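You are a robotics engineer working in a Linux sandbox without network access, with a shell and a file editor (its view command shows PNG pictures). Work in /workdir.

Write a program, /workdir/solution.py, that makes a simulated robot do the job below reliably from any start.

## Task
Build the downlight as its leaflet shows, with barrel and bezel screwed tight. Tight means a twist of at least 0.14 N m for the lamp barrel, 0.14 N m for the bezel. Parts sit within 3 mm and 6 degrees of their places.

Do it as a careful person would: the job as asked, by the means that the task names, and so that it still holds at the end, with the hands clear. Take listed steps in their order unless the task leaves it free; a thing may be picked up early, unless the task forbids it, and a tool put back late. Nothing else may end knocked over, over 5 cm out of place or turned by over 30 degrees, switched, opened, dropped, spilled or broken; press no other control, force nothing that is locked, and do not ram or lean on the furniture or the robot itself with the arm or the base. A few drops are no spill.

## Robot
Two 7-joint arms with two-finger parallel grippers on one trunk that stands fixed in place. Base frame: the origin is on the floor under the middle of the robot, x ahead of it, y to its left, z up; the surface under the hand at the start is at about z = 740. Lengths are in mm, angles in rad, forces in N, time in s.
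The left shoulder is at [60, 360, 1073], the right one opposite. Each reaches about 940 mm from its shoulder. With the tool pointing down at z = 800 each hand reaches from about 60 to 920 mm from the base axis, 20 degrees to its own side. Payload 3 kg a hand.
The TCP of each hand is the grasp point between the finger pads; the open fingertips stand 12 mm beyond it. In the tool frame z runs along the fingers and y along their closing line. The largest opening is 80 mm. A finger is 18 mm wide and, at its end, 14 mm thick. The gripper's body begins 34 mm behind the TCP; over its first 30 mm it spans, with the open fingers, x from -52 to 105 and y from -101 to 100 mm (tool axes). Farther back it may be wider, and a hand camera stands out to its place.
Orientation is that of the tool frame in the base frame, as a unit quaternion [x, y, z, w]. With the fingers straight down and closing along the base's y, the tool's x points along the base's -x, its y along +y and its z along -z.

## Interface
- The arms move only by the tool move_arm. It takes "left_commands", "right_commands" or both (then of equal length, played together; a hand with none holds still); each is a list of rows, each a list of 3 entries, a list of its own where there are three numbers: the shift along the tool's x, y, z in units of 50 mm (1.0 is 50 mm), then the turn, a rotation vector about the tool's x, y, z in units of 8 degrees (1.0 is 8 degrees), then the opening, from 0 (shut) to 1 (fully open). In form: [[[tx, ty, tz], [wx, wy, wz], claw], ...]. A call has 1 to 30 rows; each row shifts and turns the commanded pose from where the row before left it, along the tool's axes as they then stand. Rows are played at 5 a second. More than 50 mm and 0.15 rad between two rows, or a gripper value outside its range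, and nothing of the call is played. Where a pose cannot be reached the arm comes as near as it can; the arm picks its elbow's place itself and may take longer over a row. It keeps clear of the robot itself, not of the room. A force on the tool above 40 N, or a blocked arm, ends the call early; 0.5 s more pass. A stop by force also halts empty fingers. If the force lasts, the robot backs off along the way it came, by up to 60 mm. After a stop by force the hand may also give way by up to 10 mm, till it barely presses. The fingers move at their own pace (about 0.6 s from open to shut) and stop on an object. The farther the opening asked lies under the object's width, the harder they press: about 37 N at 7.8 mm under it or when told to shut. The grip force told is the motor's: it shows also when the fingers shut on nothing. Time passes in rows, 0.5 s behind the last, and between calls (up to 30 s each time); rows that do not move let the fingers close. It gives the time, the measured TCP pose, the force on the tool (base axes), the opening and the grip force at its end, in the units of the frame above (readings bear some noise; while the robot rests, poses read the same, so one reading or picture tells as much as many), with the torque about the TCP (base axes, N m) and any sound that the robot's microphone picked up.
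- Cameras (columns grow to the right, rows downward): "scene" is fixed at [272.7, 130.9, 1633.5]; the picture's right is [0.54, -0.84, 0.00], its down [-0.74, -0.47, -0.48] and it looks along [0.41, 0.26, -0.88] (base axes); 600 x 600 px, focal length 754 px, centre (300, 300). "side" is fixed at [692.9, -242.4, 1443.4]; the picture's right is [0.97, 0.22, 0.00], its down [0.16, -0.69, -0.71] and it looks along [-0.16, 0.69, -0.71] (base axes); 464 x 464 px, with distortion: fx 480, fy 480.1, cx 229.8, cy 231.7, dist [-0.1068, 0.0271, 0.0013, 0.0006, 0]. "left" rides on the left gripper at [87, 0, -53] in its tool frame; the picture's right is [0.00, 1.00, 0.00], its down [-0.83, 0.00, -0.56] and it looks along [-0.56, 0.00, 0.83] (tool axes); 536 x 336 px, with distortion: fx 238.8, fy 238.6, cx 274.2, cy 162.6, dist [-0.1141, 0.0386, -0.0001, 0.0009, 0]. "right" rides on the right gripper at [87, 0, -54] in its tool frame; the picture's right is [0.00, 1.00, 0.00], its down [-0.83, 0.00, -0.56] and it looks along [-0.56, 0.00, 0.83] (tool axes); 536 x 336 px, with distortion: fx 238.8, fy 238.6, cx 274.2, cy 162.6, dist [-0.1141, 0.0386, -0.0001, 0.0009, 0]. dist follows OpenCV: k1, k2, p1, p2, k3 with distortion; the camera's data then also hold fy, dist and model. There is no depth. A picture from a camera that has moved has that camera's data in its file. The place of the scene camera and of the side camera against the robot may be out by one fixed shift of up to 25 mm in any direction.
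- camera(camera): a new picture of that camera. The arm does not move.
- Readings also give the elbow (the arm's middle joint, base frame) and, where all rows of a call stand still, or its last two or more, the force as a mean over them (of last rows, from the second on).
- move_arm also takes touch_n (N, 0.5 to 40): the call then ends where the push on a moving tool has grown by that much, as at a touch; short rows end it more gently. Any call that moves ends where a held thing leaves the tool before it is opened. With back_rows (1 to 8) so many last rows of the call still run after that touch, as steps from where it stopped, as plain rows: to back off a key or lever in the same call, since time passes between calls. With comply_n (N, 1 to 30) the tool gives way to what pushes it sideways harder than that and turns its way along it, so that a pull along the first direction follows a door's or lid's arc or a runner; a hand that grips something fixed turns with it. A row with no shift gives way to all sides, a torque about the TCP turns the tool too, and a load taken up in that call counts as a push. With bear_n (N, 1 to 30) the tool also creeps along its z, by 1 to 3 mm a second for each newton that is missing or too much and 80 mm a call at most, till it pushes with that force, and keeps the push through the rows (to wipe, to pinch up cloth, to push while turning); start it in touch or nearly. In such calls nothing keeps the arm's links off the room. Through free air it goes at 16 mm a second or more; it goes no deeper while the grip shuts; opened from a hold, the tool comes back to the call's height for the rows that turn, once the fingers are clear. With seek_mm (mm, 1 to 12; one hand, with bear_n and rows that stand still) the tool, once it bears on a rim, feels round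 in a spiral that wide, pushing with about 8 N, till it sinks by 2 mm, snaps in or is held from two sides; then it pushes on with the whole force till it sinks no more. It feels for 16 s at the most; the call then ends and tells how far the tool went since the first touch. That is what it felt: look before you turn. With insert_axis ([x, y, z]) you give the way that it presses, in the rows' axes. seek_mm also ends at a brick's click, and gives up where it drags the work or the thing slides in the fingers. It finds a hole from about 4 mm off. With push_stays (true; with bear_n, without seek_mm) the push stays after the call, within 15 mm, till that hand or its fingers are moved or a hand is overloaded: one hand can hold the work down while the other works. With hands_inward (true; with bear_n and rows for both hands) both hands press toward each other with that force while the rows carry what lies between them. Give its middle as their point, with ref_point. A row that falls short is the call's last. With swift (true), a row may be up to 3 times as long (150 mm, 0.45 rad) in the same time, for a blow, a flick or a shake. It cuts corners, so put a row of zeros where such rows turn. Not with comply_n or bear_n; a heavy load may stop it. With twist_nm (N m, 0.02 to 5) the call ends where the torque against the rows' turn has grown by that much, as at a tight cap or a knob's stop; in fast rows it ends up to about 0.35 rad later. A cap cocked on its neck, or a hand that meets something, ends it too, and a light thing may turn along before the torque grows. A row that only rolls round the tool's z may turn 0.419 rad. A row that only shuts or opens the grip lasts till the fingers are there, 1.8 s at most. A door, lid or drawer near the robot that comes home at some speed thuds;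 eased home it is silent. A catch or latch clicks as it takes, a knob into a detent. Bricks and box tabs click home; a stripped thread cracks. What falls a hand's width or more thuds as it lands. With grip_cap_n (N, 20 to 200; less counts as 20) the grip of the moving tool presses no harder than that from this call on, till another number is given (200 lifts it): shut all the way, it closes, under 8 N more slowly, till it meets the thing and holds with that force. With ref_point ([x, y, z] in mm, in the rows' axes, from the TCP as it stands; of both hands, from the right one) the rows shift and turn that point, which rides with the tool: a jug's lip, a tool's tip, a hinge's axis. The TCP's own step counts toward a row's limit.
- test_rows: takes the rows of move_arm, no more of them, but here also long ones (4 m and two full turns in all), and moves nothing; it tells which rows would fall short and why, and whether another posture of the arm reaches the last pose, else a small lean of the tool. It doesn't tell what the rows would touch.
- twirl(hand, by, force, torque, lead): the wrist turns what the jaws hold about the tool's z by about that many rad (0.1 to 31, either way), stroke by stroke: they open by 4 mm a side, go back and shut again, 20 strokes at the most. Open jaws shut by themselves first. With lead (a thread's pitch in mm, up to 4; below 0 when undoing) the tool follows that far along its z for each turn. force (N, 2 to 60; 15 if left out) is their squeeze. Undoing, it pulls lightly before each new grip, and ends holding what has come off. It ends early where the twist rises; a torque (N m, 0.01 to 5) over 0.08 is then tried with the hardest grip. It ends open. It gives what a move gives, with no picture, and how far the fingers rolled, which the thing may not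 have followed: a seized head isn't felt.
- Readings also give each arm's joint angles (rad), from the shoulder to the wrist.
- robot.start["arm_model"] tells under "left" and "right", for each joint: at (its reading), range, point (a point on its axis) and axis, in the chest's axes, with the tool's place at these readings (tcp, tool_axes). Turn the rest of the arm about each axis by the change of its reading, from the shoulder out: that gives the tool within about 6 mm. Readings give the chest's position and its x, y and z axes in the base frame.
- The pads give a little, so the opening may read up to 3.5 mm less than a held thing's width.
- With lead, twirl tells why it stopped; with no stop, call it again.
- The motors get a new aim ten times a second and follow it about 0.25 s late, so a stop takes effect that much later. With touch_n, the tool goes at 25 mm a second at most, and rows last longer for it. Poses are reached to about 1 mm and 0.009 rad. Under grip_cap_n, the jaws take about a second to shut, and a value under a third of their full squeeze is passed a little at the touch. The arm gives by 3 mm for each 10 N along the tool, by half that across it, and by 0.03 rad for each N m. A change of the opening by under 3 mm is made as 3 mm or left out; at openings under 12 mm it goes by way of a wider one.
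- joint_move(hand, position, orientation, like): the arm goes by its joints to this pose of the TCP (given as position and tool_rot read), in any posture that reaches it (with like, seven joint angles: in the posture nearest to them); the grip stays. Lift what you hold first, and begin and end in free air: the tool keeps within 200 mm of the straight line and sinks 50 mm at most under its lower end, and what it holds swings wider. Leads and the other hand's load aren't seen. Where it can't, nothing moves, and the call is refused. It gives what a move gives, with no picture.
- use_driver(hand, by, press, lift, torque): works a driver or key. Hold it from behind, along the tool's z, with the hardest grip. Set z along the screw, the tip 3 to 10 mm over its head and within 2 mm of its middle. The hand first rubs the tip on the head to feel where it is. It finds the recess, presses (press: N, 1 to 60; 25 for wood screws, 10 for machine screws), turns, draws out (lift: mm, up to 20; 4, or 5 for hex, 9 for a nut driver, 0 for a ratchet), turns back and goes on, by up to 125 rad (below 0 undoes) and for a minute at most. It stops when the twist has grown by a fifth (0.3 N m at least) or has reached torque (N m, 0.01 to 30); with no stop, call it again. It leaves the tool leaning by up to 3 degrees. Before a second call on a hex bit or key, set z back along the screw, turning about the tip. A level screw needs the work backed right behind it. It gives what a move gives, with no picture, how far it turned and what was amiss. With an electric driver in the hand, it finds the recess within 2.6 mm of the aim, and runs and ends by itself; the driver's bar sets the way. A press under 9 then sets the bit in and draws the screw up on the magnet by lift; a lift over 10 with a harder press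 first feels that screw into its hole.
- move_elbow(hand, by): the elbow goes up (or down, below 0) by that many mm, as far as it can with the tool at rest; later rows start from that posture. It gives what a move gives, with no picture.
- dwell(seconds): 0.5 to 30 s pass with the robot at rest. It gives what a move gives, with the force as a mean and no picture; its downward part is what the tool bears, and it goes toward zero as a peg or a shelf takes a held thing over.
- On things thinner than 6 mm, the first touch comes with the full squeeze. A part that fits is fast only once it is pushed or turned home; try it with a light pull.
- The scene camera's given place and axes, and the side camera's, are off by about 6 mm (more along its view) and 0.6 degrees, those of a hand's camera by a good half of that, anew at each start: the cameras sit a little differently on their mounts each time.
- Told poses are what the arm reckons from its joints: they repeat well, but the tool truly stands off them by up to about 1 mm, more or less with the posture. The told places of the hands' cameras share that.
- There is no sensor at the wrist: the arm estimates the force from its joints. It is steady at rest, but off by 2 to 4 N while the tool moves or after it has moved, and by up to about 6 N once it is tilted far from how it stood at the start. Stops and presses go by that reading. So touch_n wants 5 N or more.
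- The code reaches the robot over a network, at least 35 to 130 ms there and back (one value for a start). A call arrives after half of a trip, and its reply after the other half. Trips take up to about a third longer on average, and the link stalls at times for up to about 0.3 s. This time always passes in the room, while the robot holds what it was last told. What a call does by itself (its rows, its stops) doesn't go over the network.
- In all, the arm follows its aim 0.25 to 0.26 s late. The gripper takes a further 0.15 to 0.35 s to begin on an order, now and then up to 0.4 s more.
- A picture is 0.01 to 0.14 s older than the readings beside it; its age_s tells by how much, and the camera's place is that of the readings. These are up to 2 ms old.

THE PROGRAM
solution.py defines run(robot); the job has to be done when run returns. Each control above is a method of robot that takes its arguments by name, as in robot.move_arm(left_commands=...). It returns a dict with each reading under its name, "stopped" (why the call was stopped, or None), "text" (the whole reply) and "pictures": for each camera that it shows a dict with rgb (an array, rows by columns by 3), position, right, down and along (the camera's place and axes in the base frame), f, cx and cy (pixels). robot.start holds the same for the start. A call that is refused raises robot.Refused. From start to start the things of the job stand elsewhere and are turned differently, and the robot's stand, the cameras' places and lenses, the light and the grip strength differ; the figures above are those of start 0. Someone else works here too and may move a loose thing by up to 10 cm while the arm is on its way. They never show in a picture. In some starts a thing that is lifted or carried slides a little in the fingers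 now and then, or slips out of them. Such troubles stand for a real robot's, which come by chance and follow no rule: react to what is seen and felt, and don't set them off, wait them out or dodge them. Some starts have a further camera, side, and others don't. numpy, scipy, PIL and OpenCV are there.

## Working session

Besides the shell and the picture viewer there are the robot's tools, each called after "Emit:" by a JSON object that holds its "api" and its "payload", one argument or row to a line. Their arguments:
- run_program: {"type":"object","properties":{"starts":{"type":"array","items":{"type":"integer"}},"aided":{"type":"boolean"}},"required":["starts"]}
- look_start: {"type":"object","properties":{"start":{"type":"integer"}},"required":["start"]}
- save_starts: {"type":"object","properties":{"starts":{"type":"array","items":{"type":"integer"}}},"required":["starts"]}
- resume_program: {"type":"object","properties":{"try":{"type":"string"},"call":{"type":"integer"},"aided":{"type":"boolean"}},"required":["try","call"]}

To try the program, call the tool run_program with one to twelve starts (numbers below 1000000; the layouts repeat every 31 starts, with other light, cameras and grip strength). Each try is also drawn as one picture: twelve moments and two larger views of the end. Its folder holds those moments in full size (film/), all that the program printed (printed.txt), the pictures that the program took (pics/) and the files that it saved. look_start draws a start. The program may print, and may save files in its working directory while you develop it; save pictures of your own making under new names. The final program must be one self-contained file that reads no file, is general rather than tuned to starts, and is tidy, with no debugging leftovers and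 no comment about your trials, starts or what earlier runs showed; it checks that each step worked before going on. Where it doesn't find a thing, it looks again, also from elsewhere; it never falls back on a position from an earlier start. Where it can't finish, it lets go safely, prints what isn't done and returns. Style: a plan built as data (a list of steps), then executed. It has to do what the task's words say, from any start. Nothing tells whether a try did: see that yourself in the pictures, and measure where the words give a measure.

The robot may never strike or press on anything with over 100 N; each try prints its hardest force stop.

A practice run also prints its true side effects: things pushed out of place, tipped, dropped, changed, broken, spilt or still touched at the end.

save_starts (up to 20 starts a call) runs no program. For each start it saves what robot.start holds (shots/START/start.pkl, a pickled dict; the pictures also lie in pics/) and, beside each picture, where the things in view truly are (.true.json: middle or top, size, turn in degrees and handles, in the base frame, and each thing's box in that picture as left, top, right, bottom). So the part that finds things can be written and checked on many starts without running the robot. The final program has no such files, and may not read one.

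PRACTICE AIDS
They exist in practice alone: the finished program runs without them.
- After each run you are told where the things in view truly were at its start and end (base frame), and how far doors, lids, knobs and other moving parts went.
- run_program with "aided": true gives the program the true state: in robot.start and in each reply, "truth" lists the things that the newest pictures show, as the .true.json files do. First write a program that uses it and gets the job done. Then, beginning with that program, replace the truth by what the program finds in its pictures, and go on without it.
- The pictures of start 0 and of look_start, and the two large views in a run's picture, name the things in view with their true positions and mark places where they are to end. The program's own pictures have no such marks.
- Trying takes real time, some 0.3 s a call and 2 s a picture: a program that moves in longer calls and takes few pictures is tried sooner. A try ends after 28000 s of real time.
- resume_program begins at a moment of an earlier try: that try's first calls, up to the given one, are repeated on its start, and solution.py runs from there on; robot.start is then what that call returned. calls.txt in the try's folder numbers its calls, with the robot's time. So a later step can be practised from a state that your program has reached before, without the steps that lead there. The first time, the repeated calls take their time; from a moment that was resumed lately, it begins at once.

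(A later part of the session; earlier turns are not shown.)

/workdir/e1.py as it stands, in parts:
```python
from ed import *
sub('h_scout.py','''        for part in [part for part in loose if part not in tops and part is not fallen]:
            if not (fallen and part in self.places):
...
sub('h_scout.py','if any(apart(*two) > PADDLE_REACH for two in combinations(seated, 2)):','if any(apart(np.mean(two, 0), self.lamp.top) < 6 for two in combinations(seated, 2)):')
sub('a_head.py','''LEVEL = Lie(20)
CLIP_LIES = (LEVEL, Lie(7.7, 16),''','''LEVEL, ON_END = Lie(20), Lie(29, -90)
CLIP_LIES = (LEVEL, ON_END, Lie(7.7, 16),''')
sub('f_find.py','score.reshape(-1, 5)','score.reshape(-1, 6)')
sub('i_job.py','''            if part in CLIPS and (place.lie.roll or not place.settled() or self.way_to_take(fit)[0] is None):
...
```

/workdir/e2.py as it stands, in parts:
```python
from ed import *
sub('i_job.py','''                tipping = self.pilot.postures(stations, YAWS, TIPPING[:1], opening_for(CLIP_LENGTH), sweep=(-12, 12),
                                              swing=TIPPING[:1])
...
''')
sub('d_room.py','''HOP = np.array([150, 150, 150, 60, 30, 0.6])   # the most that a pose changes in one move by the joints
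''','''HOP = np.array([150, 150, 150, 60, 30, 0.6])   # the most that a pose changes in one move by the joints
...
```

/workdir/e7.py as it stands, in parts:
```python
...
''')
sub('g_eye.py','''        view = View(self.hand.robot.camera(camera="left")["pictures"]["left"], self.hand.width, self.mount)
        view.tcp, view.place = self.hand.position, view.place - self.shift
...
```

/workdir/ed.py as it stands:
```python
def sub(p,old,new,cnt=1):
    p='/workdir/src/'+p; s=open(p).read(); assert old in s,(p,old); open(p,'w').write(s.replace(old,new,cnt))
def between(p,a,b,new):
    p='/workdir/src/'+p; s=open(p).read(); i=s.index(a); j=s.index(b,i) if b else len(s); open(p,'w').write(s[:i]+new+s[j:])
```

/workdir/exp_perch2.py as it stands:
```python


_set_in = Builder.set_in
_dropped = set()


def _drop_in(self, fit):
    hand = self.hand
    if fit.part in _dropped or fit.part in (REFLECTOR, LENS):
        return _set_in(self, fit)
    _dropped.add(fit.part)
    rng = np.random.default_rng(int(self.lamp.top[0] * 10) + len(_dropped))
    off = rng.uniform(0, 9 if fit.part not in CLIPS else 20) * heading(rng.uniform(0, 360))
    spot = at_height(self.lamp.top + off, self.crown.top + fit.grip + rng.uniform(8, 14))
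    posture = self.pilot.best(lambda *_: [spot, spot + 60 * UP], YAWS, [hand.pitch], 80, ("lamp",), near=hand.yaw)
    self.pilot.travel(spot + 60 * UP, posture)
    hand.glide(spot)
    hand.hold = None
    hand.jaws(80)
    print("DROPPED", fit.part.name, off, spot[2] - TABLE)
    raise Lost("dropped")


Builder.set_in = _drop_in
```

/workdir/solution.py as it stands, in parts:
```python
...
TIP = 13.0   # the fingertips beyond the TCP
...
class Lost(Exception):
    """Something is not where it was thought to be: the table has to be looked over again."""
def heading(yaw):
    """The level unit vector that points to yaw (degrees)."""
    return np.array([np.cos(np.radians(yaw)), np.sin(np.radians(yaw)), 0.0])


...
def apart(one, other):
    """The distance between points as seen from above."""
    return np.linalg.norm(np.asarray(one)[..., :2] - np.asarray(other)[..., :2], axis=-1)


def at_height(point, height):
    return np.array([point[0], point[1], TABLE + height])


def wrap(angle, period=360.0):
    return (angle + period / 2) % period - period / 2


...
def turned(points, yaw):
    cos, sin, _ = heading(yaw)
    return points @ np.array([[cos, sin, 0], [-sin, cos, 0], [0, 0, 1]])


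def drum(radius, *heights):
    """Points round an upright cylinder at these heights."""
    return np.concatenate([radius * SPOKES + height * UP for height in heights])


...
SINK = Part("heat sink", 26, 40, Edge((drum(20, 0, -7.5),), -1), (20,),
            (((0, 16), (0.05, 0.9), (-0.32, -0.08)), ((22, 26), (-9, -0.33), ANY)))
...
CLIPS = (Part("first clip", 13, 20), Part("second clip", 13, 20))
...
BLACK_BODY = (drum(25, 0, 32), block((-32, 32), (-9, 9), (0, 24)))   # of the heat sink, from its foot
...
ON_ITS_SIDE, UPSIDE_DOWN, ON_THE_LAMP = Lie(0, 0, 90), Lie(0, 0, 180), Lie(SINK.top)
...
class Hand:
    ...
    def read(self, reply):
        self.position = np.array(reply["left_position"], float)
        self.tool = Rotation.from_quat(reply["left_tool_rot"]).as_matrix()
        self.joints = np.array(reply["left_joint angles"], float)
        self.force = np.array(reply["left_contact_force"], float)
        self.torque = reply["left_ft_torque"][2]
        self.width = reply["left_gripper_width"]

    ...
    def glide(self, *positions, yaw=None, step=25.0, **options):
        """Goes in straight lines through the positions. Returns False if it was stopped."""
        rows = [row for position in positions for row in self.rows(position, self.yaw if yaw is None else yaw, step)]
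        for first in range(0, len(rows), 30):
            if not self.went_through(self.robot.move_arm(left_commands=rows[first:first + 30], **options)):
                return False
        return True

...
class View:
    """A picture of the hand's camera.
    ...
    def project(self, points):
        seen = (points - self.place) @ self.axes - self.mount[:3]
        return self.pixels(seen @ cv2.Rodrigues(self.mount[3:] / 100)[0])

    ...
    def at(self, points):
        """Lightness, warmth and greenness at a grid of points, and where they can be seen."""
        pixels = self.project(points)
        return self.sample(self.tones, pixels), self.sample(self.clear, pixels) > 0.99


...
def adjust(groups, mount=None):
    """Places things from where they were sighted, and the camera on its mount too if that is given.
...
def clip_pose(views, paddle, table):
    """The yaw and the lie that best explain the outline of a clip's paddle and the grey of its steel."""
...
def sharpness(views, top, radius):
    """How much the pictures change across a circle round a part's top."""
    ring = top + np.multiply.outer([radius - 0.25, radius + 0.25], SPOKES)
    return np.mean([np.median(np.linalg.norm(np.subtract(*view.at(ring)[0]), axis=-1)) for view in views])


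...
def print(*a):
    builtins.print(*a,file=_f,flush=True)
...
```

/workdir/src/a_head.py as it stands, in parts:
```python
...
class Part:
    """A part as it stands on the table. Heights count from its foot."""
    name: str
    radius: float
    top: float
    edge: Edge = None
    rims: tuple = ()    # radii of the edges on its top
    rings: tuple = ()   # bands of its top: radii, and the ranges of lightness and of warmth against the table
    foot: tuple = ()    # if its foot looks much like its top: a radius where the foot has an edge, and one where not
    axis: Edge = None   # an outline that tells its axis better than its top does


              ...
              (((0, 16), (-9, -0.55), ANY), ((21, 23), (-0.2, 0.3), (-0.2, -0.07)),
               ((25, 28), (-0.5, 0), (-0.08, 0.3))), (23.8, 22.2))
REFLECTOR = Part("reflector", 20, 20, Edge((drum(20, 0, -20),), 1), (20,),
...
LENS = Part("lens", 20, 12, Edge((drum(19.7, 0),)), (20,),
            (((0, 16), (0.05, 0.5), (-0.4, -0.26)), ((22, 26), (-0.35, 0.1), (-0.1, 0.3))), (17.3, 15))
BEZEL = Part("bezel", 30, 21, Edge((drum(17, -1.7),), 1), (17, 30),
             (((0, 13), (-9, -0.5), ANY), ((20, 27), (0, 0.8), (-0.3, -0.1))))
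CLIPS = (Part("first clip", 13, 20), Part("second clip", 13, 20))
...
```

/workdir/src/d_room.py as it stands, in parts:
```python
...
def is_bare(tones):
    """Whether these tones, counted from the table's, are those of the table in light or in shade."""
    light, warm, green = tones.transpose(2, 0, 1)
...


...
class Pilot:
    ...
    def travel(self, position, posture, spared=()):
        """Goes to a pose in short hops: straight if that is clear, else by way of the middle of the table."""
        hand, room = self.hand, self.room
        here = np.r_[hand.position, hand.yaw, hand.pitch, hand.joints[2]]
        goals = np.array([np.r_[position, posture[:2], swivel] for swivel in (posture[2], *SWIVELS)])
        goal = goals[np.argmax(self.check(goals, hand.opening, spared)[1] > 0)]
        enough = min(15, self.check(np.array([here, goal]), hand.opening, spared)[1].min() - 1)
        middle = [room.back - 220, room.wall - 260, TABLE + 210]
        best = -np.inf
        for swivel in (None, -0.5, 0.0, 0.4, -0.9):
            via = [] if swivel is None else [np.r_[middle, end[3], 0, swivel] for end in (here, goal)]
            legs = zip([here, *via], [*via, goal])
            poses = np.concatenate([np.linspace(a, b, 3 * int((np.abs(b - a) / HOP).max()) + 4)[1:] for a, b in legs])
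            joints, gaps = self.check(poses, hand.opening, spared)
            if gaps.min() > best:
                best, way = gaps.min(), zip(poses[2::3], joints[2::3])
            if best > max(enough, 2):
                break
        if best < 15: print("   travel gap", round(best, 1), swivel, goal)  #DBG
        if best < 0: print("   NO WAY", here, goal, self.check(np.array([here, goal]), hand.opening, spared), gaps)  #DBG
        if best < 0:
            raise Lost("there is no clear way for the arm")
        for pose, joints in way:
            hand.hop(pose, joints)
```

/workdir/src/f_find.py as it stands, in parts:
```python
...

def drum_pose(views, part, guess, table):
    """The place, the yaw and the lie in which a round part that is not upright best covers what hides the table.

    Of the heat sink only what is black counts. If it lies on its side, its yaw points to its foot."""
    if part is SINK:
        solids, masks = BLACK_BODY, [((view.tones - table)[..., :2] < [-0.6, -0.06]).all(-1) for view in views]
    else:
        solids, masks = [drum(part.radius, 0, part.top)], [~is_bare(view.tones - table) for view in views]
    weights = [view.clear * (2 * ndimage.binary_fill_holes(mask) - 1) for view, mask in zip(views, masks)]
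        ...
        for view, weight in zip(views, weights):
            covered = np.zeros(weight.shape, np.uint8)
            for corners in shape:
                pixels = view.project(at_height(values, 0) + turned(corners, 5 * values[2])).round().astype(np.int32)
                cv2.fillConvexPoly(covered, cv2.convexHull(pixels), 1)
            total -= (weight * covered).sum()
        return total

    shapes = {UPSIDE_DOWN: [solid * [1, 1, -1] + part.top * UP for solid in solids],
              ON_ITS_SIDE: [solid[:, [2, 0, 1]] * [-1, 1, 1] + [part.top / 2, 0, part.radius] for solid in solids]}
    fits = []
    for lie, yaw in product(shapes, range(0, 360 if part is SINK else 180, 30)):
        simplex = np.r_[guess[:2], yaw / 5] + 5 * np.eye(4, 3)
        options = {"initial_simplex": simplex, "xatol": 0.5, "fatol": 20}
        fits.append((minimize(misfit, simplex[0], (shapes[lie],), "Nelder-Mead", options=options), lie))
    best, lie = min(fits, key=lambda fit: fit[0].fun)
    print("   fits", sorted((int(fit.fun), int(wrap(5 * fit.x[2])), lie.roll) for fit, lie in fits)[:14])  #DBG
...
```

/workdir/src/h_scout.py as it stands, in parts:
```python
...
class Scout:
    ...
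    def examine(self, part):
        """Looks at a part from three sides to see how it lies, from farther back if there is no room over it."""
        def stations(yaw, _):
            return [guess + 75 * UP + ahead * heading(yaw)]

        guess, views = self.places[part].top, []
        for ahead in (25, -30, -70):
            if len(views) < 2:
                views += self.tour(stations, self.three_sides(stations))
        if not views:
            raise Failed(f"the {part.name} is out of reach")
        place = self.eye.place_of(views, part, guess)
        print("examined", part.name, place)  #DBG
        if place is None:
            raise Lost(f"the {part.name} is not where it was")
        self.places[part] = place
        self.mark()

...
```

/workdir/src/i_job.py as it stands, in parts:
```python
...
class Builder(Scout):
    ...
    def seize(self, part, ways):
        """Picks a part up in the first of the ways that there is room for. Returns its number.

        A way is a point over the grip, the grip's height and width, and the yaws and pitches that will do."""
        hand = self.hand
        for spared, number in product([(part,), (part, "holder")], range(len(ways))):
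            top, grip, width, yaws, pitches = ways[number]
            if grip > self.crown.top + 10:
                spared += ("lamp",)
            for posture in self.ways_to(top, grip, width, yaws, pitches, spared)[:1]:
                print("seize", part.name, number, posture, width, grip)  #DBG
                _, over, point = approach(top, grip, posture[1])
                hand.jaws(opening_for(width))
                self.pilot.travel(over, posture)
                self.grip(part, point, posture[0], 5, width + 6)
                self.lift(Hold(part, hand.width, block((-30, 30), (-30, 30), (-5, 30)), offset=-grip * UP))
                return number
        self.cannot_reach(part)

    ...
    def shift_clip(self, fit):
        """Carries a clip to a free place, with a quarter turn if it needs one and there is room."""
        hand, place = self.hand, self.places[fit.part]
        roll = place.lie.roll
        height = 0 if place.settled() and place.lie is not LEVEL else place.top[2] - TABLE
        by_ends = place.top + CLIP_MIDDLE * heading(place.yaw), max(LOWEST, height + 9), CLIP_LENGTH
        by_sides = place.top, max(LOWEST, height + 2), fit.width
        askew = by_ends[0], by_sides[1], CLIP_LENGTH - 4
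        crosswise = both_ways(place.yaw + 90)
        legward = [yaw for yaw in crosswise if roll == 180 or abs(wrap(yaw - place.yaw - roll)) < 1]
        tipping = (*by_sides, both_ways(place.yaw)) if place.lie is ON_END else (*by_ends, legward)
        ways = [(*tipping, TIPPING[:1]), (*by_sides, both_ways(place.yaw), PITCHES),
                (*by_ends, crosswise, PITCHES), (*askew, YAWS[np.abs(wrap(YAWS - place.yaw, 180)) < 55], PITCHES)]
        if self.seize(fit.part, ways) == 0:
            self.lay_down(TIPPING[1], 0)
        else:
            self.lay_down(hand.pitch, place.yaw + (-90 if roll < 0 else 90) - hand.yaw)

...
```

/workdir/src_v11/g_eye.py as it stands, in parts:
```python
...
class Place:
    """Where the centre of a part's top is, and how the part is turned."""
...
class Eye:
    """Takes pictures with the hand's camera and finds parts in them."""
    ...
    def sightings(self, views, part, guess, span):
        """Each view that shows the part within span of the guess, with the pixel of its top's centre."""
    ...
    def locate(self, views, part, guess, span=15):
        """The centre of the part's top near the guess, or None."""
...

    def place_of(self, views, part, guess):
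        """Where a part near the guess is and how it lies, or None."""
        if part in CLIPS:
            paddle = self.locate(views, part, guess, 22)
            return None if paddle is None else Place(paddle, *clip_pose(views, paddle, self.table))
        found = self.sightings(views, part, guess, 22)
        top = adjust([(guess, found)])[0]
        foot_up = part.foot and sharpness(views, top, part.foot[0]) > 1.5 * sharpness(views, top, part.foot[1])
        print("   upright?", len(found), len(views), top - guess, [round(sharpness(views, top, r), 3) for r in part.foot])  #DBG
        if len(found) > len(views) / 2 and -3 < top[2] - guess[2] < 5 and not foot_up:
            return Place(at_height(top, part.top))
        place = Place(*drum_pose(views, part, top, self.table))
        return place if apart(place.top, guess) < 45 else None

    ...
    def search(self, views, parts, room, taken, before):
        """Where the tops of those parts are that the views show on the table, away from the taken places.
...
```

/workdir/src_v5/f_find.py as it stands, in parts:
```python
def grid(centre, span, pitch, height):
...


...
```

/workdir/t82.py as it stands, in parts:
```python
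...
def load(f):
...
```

```bash
cd /workdir && cat > e3.py <<'E'
from ed import *
sub('d_room.py','''        if best < 0:
            raise Lost("there is no clear way for the arm")
''','''        if best < 0:
            hand.glide(at_height(hand.aim, 210), at_height((hand.aim + middle) / 2, 210))
            raise Lost("there is no clear way for the arm")
''')
sub('d_room.py','''        """Goes to a pose in short hops: straight if that is clear, else by way of the middle of the table."""''',
'''        """Goes to a pose in short hops: straight if that is clear, else by way of the middle of the table.

        If neither is clear, the hand goes half way to the middle, where the arm has more room to start from."""''')
sub('i_job.py','''product([(part,), (part, "holder")], range(len(ways)))''','''product([(part,), (part, "holder"), (*self.places, "holder")], range(len(ways)))''')
sub('i_job.py','''        by_ends = place.top + CLIP''','''        if apart(place.top, self.lamp.top) < SINK.radius:
            height = SINK.top + TIP - 1
        by_ends = place.top + CLIP''')
between('f_find.py','def drum_pose(','    shapes = {UPSIDE_DOWN','''def shade(view, solids):
    """The pixels that convex solids cover."""
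    covered = np.zeros(view.clear.shape, np.uint8)
    for corners in solids:
        cv2.fillConvexPoly(covered, cv2.convexHull(view.project(corners).round().astype(np.int32)), 1)
    return covered


def drum_pose(views, part, guess, table, others):
    """The place, the yaw and the lie in which a round part that is not upright best covers what hides the table.

    What the other solids cover does not count, and of the heat sink only what is black. If it lies on its side, its
    yaw points to its foot."""
    if part is SINK:
        solids, masks = BLACK_BODY, [((view.tones - table)[..., :2] < [-0.6, -0.06]).all(-1) for view in views]
    else:
        solids, masks = [drum(part.radius, 0, part.top)], [~is_bare(view.tones - table) for view in views]
    weights = [view.clear * (1 - shade(view, others)) * (2 * ndimage.binary_fill_holes(mask) - 1)
               for view, mask in zip(views, masks)]

    def misfit(values, shape):
        placed = [at_height(values, 0) + turned(corners, 5 * values[2]) for corners in shape]
        return -sum((weight * shade(view, placed)).sum() for view, weight in zip(views, weights))

''')
sub('g_eye.py','def place_of(self, views, part, guess):','def place_of(self, views, part, guess, others):')
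sub('g_eye.py','"""Where a part near the guess is and how it lies, or None."""','"""Where a part near the guess is and how it lies, or None. The others are the solids round it."""')
sub('g_eye.py','drum_pose(views, part, top, self.table))','drum_pose(views, part, top, self.table, others))')
sub('h_scout.py','''        place = self.eye.place_of(views, part, guess)
''','''        others = [at_height(post, 0) + drum(post[2], 0, post[3]) for name in ("lamp", "holder", *self.places)
                  for post in self.room.posts.get(name, ()) if name is not part and apart(post, guess) < 130]
        place = self.eye.place_of(views, part, guess, others)
''')
E
python3 e3.py && ./build.sh && awk 'length>120' solution.py; python3 lint.py | grep -v shadows; cp solution.py cand.py
cat > reg_drum.py <<'E'
import sys,re,glob,pickle,numpy as np,cv2
from multiprocessing import Pool
import cand as s
np.set_printoptions(suppress=True,precision=1,linewidth=200)
N={'LED module':('led module',s.LED),'barrel':('lamp barrel',s.BARREL),'reflector':('reflector',s.REFLECTOR),'lens':('frosted lens',s.LENS),'bezel':('bezel',s.BEZEL),'heat sink':('heat sink',s.SINK)}
def nums(t): return np.array([float(x) for x in t.split()])
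def job(d):
    out=[]
    try: log=pickle.load(open(d+'/log.pkl','rb')); lines=open(d+'/out.txt').read().split('\n')
    except Exception: return out
    m=[re.search(r'\[([^\]]*)\] \[([^\]]*)\]',l) for l in lines if l.startswith('mount')]
    if not m or not m[-1]: return out
    mount,shift=nums(m[-1][1]),nums(m[-1][2])
    if len(mount)!=6 or len(shift)!=3: return out
    def view(i):
        l=log[i]; p=dict(l['pic']); p['rgb']=cv2.imdecode(p['rgb'],1)
        v=s.View(p,np.array(l['pos']),l['opening'],mount); v.place=v.place-shift; return v
    tones,seen=view(0).at(s.grid((580,320),100,4,0)); table=np.median(tones[seen],0)
    pics=[]; rng=np.random.default_rng(1); T={}
    for k,l in enumerate(lines):
        m=re.match(r'\s+pic (\d+)',l)
        if m: pics.append(int(m[1]))
        if l.startswith('examined') and lines[k-1].lstrip().startswith('fits'):
            name=[n for n in N if l.startswith('examined '+n)][0]; tn,part=N[name]
            nv=int(lines[k-2].split()[2]); idx=pics[-nv:]
            tr=[t for i in idx for t in log[i]['truth'] or []]
            me=[t for t in tr if t['name']==tn]
            if not me: continue
            me=me[0]; c=np.array(me['centre'],float)
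            posts=[]; got=set()
            sink=[t for t in tr if t['name']=='heat sink']
            for t in tr:
                key=(t['name'],round(t['centre'][0]/9),round(t['centre'][1]/9))
                if key in got or t['name']==tn: continue
                got.add(key); p=np.array(t['centre'],float)
                for n2,(tn2,p2) in N.items():
                    if t['name']==tn2:
                        onl=sink and s.apart(p,sink[0]['centre'])<5
                        posts.append([*p[:2],32 if onl else p2.radius,max(46,p[2]-740+p2.top/2) if onl else p2.top])
                if t['name']=='spring clip' and p[2]>758: posts+=list(s.posts(p,t['yaw'],(-10,9),14,33))
                if t['name']=='clip holder': posts+=list(s.posts(p,t['yaw'],range(-42,43,21),26,16))
            others=[s.at_height(p,0)+s.drum(p[2],0,p[3]) for p in posts if s.apart(p,c)<130]
            g=s.at_height(c+rng.uniform(0,12)*s.heading(rng.uniform(0,360)),part.top)
            views=[view(i) for i in idx]; r=[]
            for o in ([],others):
                top,yaw,lie=s.drum_pose(views,part,g,table,o)
                r.append((round(float(s.apart(top,c)),1),lie.roll,int(s.wrap(yaw,180))))
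            near=min([s.apart(p,c)-p[2]-part.radius for p in posts],default=999)
            out.append((d,name,me['tilt'],int(near),r))
    return out
if __name__=='__main__':
    with Pool(8) as P: res=sum(P.map(job,sorted(glob.glob('runs/0[6-8]*'))),[])
    pickle.dump(res,open('reg_drum.pkl','wb'))
    def ok(t,r): return r[0]<5 and (r[1]==180)==(t>150)
    print(len(res),[sum(ok(x[2],x[4][i]) for x in res) for i in (0,1)],[np.median([x[4][i][0] for x in res]) for i in (0,1)])
    for x in res:
        if not(ok(x[2],x[4][0]) and ok(x[2],x[4][1])) or abs(x[4][0][0]-x[4][1][0])>1.5: print(x)
E
nproc; time OMP_NUM_THREADS=1 python3 reg_drum.py
```

```text
1807 solution.py
once: ['numpy', 'run']
2
81 [57, 56] [np.float64(1.7), np.float64(1.6)]
('runs/073_start8', 'heat sink', 128, 12, [(6.5, 180, 57), (6.9, 180, 51)])
('runs/073_start8', 'heat sink', 128, 12, [(5.8, 180, 55), (5.7, 180, 55)])
('runs/073_start8', 'heat sink', 128, 12, [(5.9, 180, 57), (5.9, 180, 56)])
('runs/073_start8', 'heat sink', 128, 12, [(6.0, 180, 60), (6.4, 180, 54)])
('runs/073_start8', 'heat sink', 128, 12, [(6.4, 180, 56), (6.7, 180, 56)])
('runs/073_start8', 'heat sink', 128, 12, [(5.5, 180, 55), (6.3, 180, 54)])
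('runs/073_start8', 'heat sink', 128, 11, [(5.3, 180, 57), (5.3, 180, 53)])
('runs/073_start8', 'heat sink', 128, 11, [(4.9, 180, 57), (6.1, 180, 53)])
('runs/074_start2', 'heat sink', 90, 6, [(4.4, 90, -60), (5.8, 90, -63)])
('runs/080_start1', 'barrel', 0, 105, [(1.5, 180, 13), (1.5, 180, 13)])
('runs/080_start16', 'bezel', 0, -62, [(5.0, 90, -48), (1.1, 180, 19)])
('runs/080_start16', 'bezel', 0, -62, [(1.4, 90, 55), (0.4, 180, -33)])
('runs/080_start16', 'bezel', 0, -62, [(2.7, 90, -86), (1.7, 180, 4)])
('runs/080_start16', 'bezel', 0, -62, [(3.1, 90, 50), (0.8, 180, -36)])
('runs/080_start16', 'bezel', 0, -62, [(2.0, 90, 26), (1.5, 180, 0)])
('runs/080_start16', 'bezel', 0, -62, [(12.9, 90, -37), (1.8, 180, 0)])
('runs/080_start3', 'bezel', 0, 61, [(1.5, 180, -4), (1.5, 180, -4)])
('runs/080_start3', 'bezel', 0, 61, [(1.0, 180, 19), (1.0, 180, 19)])
('runs/080_start3', 'bezel', 0, 67, [(0.9, 180, -2), (0.9, 180, -2)])
('runs/081_start21', 'bezel', 0, 83, [(0.4, 180, 14), (0.4, 180, 14)])
('runs/081_start21', 'bezel', 0, 13, [(0.6, 180, -21), (0.6, 180, -21)])
('runs/082_start16', 'bezel', 0, 71, [(1.2, 180, 27), (1.2, 180, 27)])
('runs/082_start16', 'bezel', 0, 68, [(1.7, 180, 40), (1.7, 180, 40)])
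('runs/082_start16', 'bezel', 0, 56, [(1.9, 180, -28), (1.9, 180, -28)])
('runs/082_start7', 'barrel', 0, -56, [(2.2, 180, 25), (6.6, 180, 0)])
('runs/083_start3', 'bezel', 180, 0, [(52.4, 90, -83), (3.3, 180, 18)])
('runs/083_start3', 'bezel', 180, 0, [(52.1, 90, -82), (1.9, 180, 37)])
('runs/083_start3', 'bezel', 180, 0, [(52.8, 90, -83), (1.9, 180, 22)])
('runs/083_start3', 'bezel', 180, 0, [(51.8, 90, -84), (2.2, 180, -20)])
real	0m58.655s
user	1m39.360s
sys	0m2.196s
```

```bash
cd /workdir && for r in 082_start16 080_start3 081_start21; do echo == $r; grep -B6 "^examined bezel" runs/$r/out.txt | grep -v "  pic \|fits\|^--" | cut -c1-170; done; grep -B6 "^examined barrel" runs/080_start1/out.txt | grep -v "  pic \|fits\|^--" | cut -c1-170
```

```text
== 082_start16
     sight bezel 0.47 (0.35, array([433.55, 265.59, 761.  ]))
     sight bezel 0.61 (0.37, array([429.9 , 267.24, 761.  ]))
     sight bezel 0.73 (0.41, array([431.43, 260.84, 761.  ]))
   upright? 1 3 [-2.52 -3.39  0.  ] []
examined bezel Place(top=array([432.6 , 266.62, 761.  ]), yaw=-12.30214473887572, lie=Lie(height=0, tilt=0, roll=180))
     sight bezel -0.0 None
     sight bezel -0.0 None
     sight bezel -0.0 None
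   upright? 0 3 [0. 0. 0.] []
examined bezel Place(top=array([571.16, 247.91, 761.  ]), yaw=169.61651377057822, lie=Lie(height=0, tilt=0, roll=180))
     sight bezel -0.0 None
     sight bezel -0.0 None
     sight bezel -0.0 None
   upright? 0 3 [0. 0. 0.] []
examined bezel Place(top=array([584.18, 317.05, 761.  ]), yaw=-154.13436261165663, lie=Lie(height=0, tilt=0, roll=180))
     sight bezel -0.0 None
     sight bezel -0.0 None
     sight bezel -0.0 None
   upright? 0 3 [0. 0. 0.] []
examined bezel None
     sight bezel 0.89 (0.98, array([579.37, 357.36, 761.  ]))
     sight bezel 0.9 (0.94, array([579.69, 357.85, 761.  ]))
     sight bezel 0.91 (0.95, array([579.43, 358.01, 761.  ]))
   upright? 3 3 [-0.12  0.04  0.61] []
examined bezel Place(top=array([579.42, 357.74, 761.  ]), yaw=0.0, lie=Lie(height=20, tilt=0, roll=0))
== 080_start3
     sight bezel 0.88 (0.99, array([701.2 , 339.76, 761.  ]))
     sight bezel 0.91 (0.93, array([701.  , 339.78, 761.  ]))
     sight bezel 0.89 (0.9, array([701.19, 339.57, 761.  ]))
   upright? 3 3 [ 0.47  0.71 -0.25] []
examined bezel Place(top=array([701.16, 339.71, 761.  ]), yaw=0.0, lie=Lie(height=20, tilt=0, roll=0))
     sight bezel 0.78 (0.5, array([781.84, 284.95, 761.  ]))
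     sight bezel 0.76 (0.47, array([778.32, 279.69, 761.  ]))
     sight bezel 0.7 (0.37, array([781.41, 280.03, 761.  ]))
   upright? 2 3 [ 0.37  1.7  -7.5 ] []
examined bezel Place(top=array([783.26, 281.97, 761.  ]), yaw=-8.191907656777618, lie=Lie(height=0, tilt=0, roll=180))
     sight bezel 0.28 (0.2, array([710.66, 250.68, 761.  ]))
     sight bezel 0.53 (0.54, array([711.77, 252.49, 761.  ]))
     sight bezel 0.61 (0.3, array([710.98, 251.06, 761.  ]))
   upright? 1 3 [ 8.77 24.79 -0.  ] []
examined bezel Place(top=array([712.21, 254.39, 761.  ]), yaw=15.697622205770339, lie=Lie(height=0, tilt=0, roll=180))
     sight bezel -0.0 None
     sight bezel -0.0 None
     sight bezel -0.0 None
   upright? 0 3 [0. 0. 0.] []
examined bezel Place(top=array([675.63, 195.87, 761.  ]), yaw=135.08564574899066, lie=Lie(height=0, tilt=0, roll=180))
     sight bezel -0.0 None
     sight bezel -0.0 None
     sight bezel -0.0 None
   upright? 0 3 [0. 0. 0.] []
examined bezel None
     sight bezel 0.89 (1.0, array([665.38, 181.76, 761.  ]))
     sight bezel 0.91 (0.91, array([665.25, 181.54, 761.  ]))
     sight bezel 0.9 (0.96, array([665.43, 181.43, 761.  ]))
   upright? 3 3 [ 0.66  0.62 -0.32] []
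examined bezel Place(top=array([665.4 , 181.57, 761.  ]), yaw=0.0, lie=Lie(height=20, tilt=0, roll=0))
== 081_start21
     sight bezel 0.46 (0.41, array([575.88, 255.47, 761.  ]))
     sight bezel 0.59 (0.38, array([573.73, 249.79, 761.  ]))
     sight bezel 0.66 (0.28, array([577.36, 248.39, 761.  ]))
   upright? 0 3 [0. 0. 0.] []
examined bezel Place(top=array([577.57, 252.38, 761.  ]), yaw=12.992136866479616, lie=Lie(height=0, tilt=0, roll=180))
     sight bezel 0.47 (0.42, array([578.69, 250.41, 761.  ]))
     sight bezel 0.6 (0.42, array([576.  , 244.32, 761.  ]))
     sight bezel 0.65 (0.33, array([580.18, 241.72, 761.  ]))
   upright? 1 3 [-3.48 -1.14  0.  ] []
examined bezel Place(top=array([580.21, 246.89, 761.  ]), yaw=-16.857489628731077, lie=Lie(height=0, tilt=0, roll=180))
     sight bezel 0.35 (0.34, array([573.49, 182.86, 761.  ]))
     sight bezel 0.53 (0.38, array([569.57, 178.14, 761.  ]))
     sight bezel 0.61 (0.33, array([574.15, 179.75, 761.  ]))
   upright? 0 3 [0. 0. 0.] []
examined bezel Place(top=array([573.69, 180.14, 761.  ]), yaw=29.628264713647503, lie=Lie(height=0, tilt=0, roll=180))
     sight bezel -0.0 None
     sight bezel -0.0 None
     sight bezel -0.0 None
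   upright? 0 3 [0. 0. 0.] []
examined bezel Place(top=array([550.8 , 145.56, 761.  ]), yaw=131.4549704612725, lie=Lie(height=0, tilt=0, roll=180))
     sight bezel -0.0 None
     sight bezel -0.0 None
     sight bezel -0.0 None
   upright? 0 3 [0. 0. 0.] []
examined bezel None
     sight bezel 0.88 (1.0, array([564.47, 233.15, 761.  ]))
     sight bezel 0.88 (1.0, array([564.92, 233.75, 761.  ]))
     sight bezel 0.9 (0.99, array([564.39, 233.96, 761.  ]))
   upright? 3 3 [0.35 0.71 0.89] []
examined bezel Place(top=array([564.47, 233.61, 761.  ]), yaw=0.0, lie=Lie(height=20, tilt=0, roll=0))
     sight barrel -0.0 None
     sight barrel -0.0 None
     sight barrel -0.0 None
   upright? 0 3 [0. 0. 0.] [0.009, 0.009]
examined barrel Place(top=array([575.69, 469.93, 774.  ]), yaw=-44.018301403057514, lie=Lie(height=0, tilt=0, roll=180))
     sight barrel 0.89 (0.96, array([580.32, 454.42, 774.  ]))
     sight barrel 0.89 (0.99, array([580.58, 455.09, 774.  ]))
     sight barrel 0.86 (1.0, array([580.03, 455.71, 774.  ]))
   upright? 3 3 [-2.43  1.17  1.14] [0.094, 0.008]
examined barrel Place(top=array([580.73, 455.5 , 774.  ]), yaw=9.241242368295293, lie=Lie(height=0, tilt=0, roll=180))
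     sight barrel 0.84 (1.0, array([578.4 , 453.73, 774.  ]))
     sight barrel 0.89 (1.0, array([578.99, 454.05, 774.  ]))
     sight barrel 0.87 (1.0, array([578.48, 454.78, 774.  ]))
   upright? 3 3 [-4.97  0.88  1.04] [0.024, 0.084]
examined barrel Place(top=array([578.53, 454.18, 774.  ]), yaw=0.0, lie=Lie(height=20, tilt=0, roll=0))
```

```bash
cd /workdir && cat > e4.py <<'E'
from ed import *
between('g_eye.py','    def place_of(','    def agreement','''    def stands(self, views, part, guess):
        """Where a round part near the guess seems to be, and whether it is seen to stand the right way up."""
        found = self.sightings(views, part, guess, 22)
        top = adjust([(guess, found)])[0]
        foot_up = part.foot and sharpness(views, top, part.foot[0]) > 1.5 * sharpness(views, top, part.foot[1])
        print("   upright?", len(found), len(views), top - guess, [round(sharpness(views, top, r), 3) for r in part.foot])  #DBG
        return at_height(top, part.top), len(found) > len(views) / 2 and -3 < top[2] - guess[2] < 5 and not foot_up

    def place_of(self, views, part, guess, others):
        """Where a part near the guess is and how it lies, or None. The others are the solids round it."""
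        if part in CLIPS:
            paddle = self.locate(views, part, guess, 22)
            return None if paddle is None else Place(paddle, *clip_pose(views, paddle, self.table))
        top, upright = self.stands(views, part, guess)
        if not upright:
            place = Place(*drum_pose(views, part, top, self.table, others))
            top, upright = self.stands(views, part, place.top)
            if not upright:
                return place if apart(place.top, guess) < 45 else None
        return Place(top)

''')
E
python3 e4.py && ./build.sh && awk 'length>120' solution.py; python3 lint.py | grep -v shadows; cp solution.py cand.py
python3 - <<'E'
t=open('/workdir/reg_drum.py').read()
t=t.replace("import cand as s","import cand as s, final_079 as o\nfrom types import SimpleNamespace")
t=t.replace("if l.startswith('examined') and lines[k-1].lstrip().startswith('fits'):","if l.startswith('examined') and 'clip' not in l and any('upright?' in x for x in lines[k-2:k]):")
t=t.replace("nv=int(lines[k-2].split()[2])","nv=int([x for x in lines[k-2:k] if 'upright?' in x][0].split()[2])")
t=t.replace("rng.uniform(0,12)","rng.uniform(0,32)")
a=t.index("            for o in ([],others):"); b=t.index("            near=min")
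t=t[:a]+'''            for mod in (o,s):
                e=mod.Eye(None); e.table=table; mp=[p for p in mod.ROUND if p.name==name][0]
                pl=e.place_of(views,mp,g,*([others] if mod is s else []))
                r.append((99,-1,0) if pl is None else (round(float(s.apart(pl.top,c)),1),pl.lie.roll,int(s.wrap(pl.yaw,180))))
'''+t[b:]
t=t.replace("return r[0]<5 and (r[1]==180)==(t>150)","return r[0]<6.5 and r[1]==(0 if t<30 else 180 if t>120 else 90)").replace(" or abs(x[4][0][0]-x[4][1][0])>1.5","").replace("Pool(8)","Pool(2)")
open('/workdir/reg_place.py','w').write(t)
E
time OMP_NUM_THREADS=1 python3 reg_place.py
```

```text
1814 solution.py
once: ['numpy', 'run']
196 [169, 186] [np.float64(1.2), np.float64(1.1)]
('runs/064_start152', 'LED module', 0, 57, [(1.5, 180, 22), (0.4, 0, 0)])
('runs/064_start152', 'LED module', 0, 57, [(1.9, 180, -59), (0.7, 0, 0)])
('runs/064_start153', 'barrel', 0, 73, [(1.0, 180, 18), (1.1, 0, 0)])
('runs/064_start156', 'bezel', 0, 35, [(0.6, 180, 0), (1.3, 0, 0)])
('runs/073_start8', 'heat sink', 128, 12, [(6.5, 180, 57), (6.8, 180, 54)])
('runs/073_start8', 'heat sink', 128, 12, [(6.3, 180, 58), (6.9, 180, 52)])
('runs/073_start9', 'heat sink', 0, 71, [(3.2, 90, 57), (0.3, 0, 0)])
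('runs/080_start1', 'reflector', 0, 77, [(0.5, 180, 9), (0.5, 0, 0)])
('runs/080_start12', 'barrel', 0, 69, [(1.2, 180, -4), (0.3, 0, 0)])
('runs/080_start16', 'barrel', 0, 80, [(0.5, 180, -13), (0.8, 0, 0)])
('runs/080_start16', 'bezel', 0, -62, [(4.5, 90, -49), (2.4, 180, 41)])
('runs/080_start16', 'bezel', 0, -62, [(1.7, 90, 56), (2.2, 180, 27)])
('runs/080_start16', 'bezel', 0, -62, [(2.4, 90, -87), (1.0, 180, 46)])
('runs/080_start16', 'bezel', 0, -62, [(4.2, 90, 46), (1.4, 180, 69)])
('runs/080_start16', 'bezel', 0, -62, [(2.6, 90, 29), (1.9, 180, 8)])
('runs/080_start16', 'bezel', 0, -62, [(12.7, 90, -38), (1.1, 180, -88)])
('runs/080_start25', 'lens', 0, 68, [(0.9, 180, 4), (0.4, 0, 0)])
('runs/080_start3', 'barrel', 0, 64, [(1.2, 180, -27), (1.1, 0, 0)])
('runs/080_start3', 'bezel', 0, 61, [(1.5, 180, 79), (1.1, 0, 0)])
('runs/080_start9', 'LED module', 0, 7, [(1.3, 180, -12), (0.7, 0, 0)])
('runs/081_start21', 'bezel', 0, 83, [(0.4, 180, 13), (0.4, 0, 0)])
('runs/081_start7', 'LED module', 0, 72, [(1.8, 180, 0), (1.3, 0, 0)])
('runs/081_start7', 'LED module', 0, 72, [(1.7, 180, 34), (1.5, 0, 0)])
('runs/082_start7', 'LED module', 0, 13, [(2.2, 180, 10), (1.5, 0, 0)])
('runs/082_start7', 'barrel', 0, -56, [(3.0, 180, 68), (14.8, 90, -71)])
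('runs/082_start7', 'bezel', 180, 10, [(2.5, 180, 6), (5.6, 0, 0)])
('runs/083_start3', 'bezel', 180, 0, [(99, -1, 0), (2.5, 180, 12)])
('runs/083_start3', 'bezel', 180, 0, [(52.8, 90, -83), (1.7, 180, 35)])
('runs/083_start3', 'bezel', 180, 0, [(99, -1, 0), (2.8, 180, 37)])
real	1m22.295s
user	2m35.795s
sys	0m1.259s
```

```bash
cd /workdir && python3 - <<'E'
t=open('/workdir/reg_place.py').read()
a=t.index("            for mod in (o,s):"); b=t.index("            near=min")
t=t[:a]+'''            if name!='bezel' or c[2]>756: continue
            e=s.Eye(None); e.table=table
            for tr_ in range(6):
                g=s.at_height(c+rng.uniform(0,20)*s.heading(rng.uniform(0,360)),part.top)
                top,up=e.stands(views,part,g)
                r.append((bool(up),round(float(s.apart(top,c)),1),[int(1000*s.sharpness(views,top,R)) for R in (17,22,24,25,26,27)]))
'''+t[b:]
t=t[:t.index("    pickle.dump(res")]+'''    for x in res: print(x[:4],sum(r[0] for r in x[4]),max(x[4])[1:])
'''
open('/workdir/reg_bez.py','w').write(t)
E
time OMP_NUM_THREADS=1 python3 reg_bez.py
```

```text
('runs/064_start156', 'bezel', 0, 35) 6 (1.3, [86, 6, 7, 7, 7, 13])
('runs/080_start1', 'bezel', 0, 67) 6 (0.6, [232, 6, 7, 6, 6, 8])
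('runs/080_start12', 'bezel', 0, 19) 6 (0.4, [198, 7, 6, 6, 6, 11])
('runs/080_start16', 'bezel', 7, -21) 6 (2.5, [172, 8, 6, 6, 6, 7])
('runs/080_start25', 'bezel', 0, 89) 6 (0.7, [304, 9, 8, 8, 8, 8])
('runs/080_start3', 'bezel', 0, 47) 6 (0.9, [181, 4, 4, 4, 4, 11])
('runs/080_start3', 'bezel', 180, 127) 0 (2.6, [27, 22, 63, 51, 25, 36])
('runs/080_start3', 'bezel', 0, 61) 6 (1.1, [215, 4, 3, 3, 4, 12])
('runs/080_start3', 'bezel', 0, 61) 6 (0.9, [138, 4, 4, 3, 4, 11])
('runs/080_start3', 'bezel', 0, 67) 6 (1.4, [132, 4, 3, 3, 4, 16])
('runs/080_start3', 'bezel', 0, 67) 6 (0.8, [219, 4, 4, 4, 4, 11])
('runs/080_start9', 'bezel', 180, 34) 0 (19.2, [16, 15, 15, 15, 14, 14])
('runs/080_start9', 'bezel', 0, 68) 6 (1.2, [186, 6, 6, 5, 6, 9])
('runs/081_start21', 'bezel', 180, 15) 0 (16.6, [21, 16, 16, 14, 13, 13])
('runs/081_start21', 'bezel', 180, 19) 0 (9.7, [26, 25, 23, 20, 19, 19])
('runs/081_start21', 'bezel', 180, 61) 0 (16.8, [20, 17, 16, 14, 13, 13])
('runs/081_start21', 'bezel', 0, 83) 6 (0.4, [251, 4, 3, 4, 4, 5])
('runs/081_start21', 'bezel', 0, 13) 6 (0.6, [276, 3, 3, 3, 3, 5])
('runs/081_start21', 'bezel', 0, 13) 6 (0.8, [340, 5, 4, 4, 4, 6])
('runs/082_start16', 'bezel', 180, 12) 0 (6.6, [34, 25, 22, 21, 25, 35])
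('runs/082_start16', 'bezel', 0, 71) 6 (1.2, [182, 5, 6, 5, 5, 7])
('runs/082_start16', 'bezel', 0, 68) 6 (1.4, [261, 5, 5, 5, 6, 8])
('runs/082_start16', 'bezel', 0, 56) 6 (1.5, [267, 5, 5, 4, 5, 7])
('runs/082_start16', 'bezel', 0, 56) 6 (1.6, [196, 7, 6, 5, 5, 9])
('runs/082_start5', 'bezel', 180, -3) 0 (16.6, [20, 15, 15, 16, 15, 16])
('runs/082_start5', 'bezel', 0, 50) 6 (1.0, [265, 3, 3, 3, 3, 7])
('runs/082_start7', 'bezel', 180, 10) 3 (7.2, [36, 25, 23, 23, 26, 39])
('runs/082_start7', 'bezel', 0, 73) 6 (1.3, [200, 3, 4, 3, 3, 8])
('runs/083_start3', 'bezel', 0, 45) 6 (0.9, [190, 4, 4, 4, 4, 10])
('runs/083_start3', 'bezel', 180, 0) 0 (19.2, [25, 20, 22, 23, 23, 23])
('runs/083_start3', 'bezel', 180, 0) 0 (16.8, [21, 15, 15, 16, 13, 13])
('runs/083_start3', 'bezel', 180, 0) 0 (5.1, [20, 47, 35, 36, 31, 29])
('runs/083_start3', 'bezel', 180, 0) 0 (16.7, [21, 21, 16, 14, 15, 12])
real	0m18.900s
user	0m33.715s
sys	0m1.033s
```

```bash
cd /workdir && cat > e5.py <<'E'
from ed import *
sub('a_head.py','''    foot: tuple = ()    # if its foot looks much like its top: a radius where the foot has an edge, and one where not
''','''    foot: tuple = ()    # if its foot looks much like its top: two radii, and the ratio of sharpness that tells the foot
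''')
sub('a_head.py','(23.8, 22.2))','(23.8, 22.2, 1.5))')
sub('a_head.py','(17.3, 15))','(17.3, 15, 1.5))')
sub('a_head.py','((20, 27), (0, 0.8), (-0.3, -0.1))))','((20, 27), (0, 0.8), (-0.3, -0.1))), (24, 17, 0.25))')
sub('g_eye.py','''        foot_up = part.foot and sharpness(views, top, part.foot[0]) > 1.5 * sharpness(views, top, part.foot[1])
''','''        foot_up = part.foot and sharpness(views, top, part.foot[0]) > part.foot[2] * sharpness(views, top, part.foot[1])
''')
sub('g_eye.py','for r in part.foot])','for r in part.foot[:2]])')
E
python3 e5.py && ./build.sh && awk 'length>120' solution.py; python3 lint.py | grep -v shadows; cp solution.py cand.py; OMP_NUM_THREADS=1 python3 reg_place.py | grep -v "080_start16" | awk 'NR==1 || /bezel/'; cat exp_drop2.py; ./build.sh exp_perch2.py dbg.py
```

```text
1814 solution.py
once: ['numpy', 'run']
196 [169, 187] [np.float64(1.2), np.float64(1.1)]
('runs/064_start156', 'bezel', 0, 35, [(0.6, 180, 0), (1.3, 0, 0)])
('runs/080_start3', 'bezel', 0, 61, [(1.5, 180, 79), (1.1, 0, 0)])
('runs/081_start21', 'bezel', 0, 83, [(0.4, 180, 13), (0.4, 0, 0)])
('runs/083_start3', 'bezel', 180, 0, [(99, -1, 0), (2.5, 180, 12)])
('runs/083_start3', 'bezel', 180, 0, [(52.8, 90, -83), (1.7, 180, 35)])
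('runs/083_start3', 'bezel', 180, 0, [(99, -1, 0), (2.8, 180, 37)])


_lift = Builder.lift
_dropped = set()


def _droplift(self, hold):
    _lift(self, hold)
    if hold.part in (BARREL, REFLECTOR, LED) and hold.part not in _dropped and hold.view:
        _dropped.add(hold.part)
        self.hand.glide(self.hand.aim - 25 * UP)
        self.hand.hold = None
        self.hand.jaws(80)
        print("DROPPED", hold.part.name)
        raise Lost("dropped")


Builder.lift = _droplift
1903 solution.py
```

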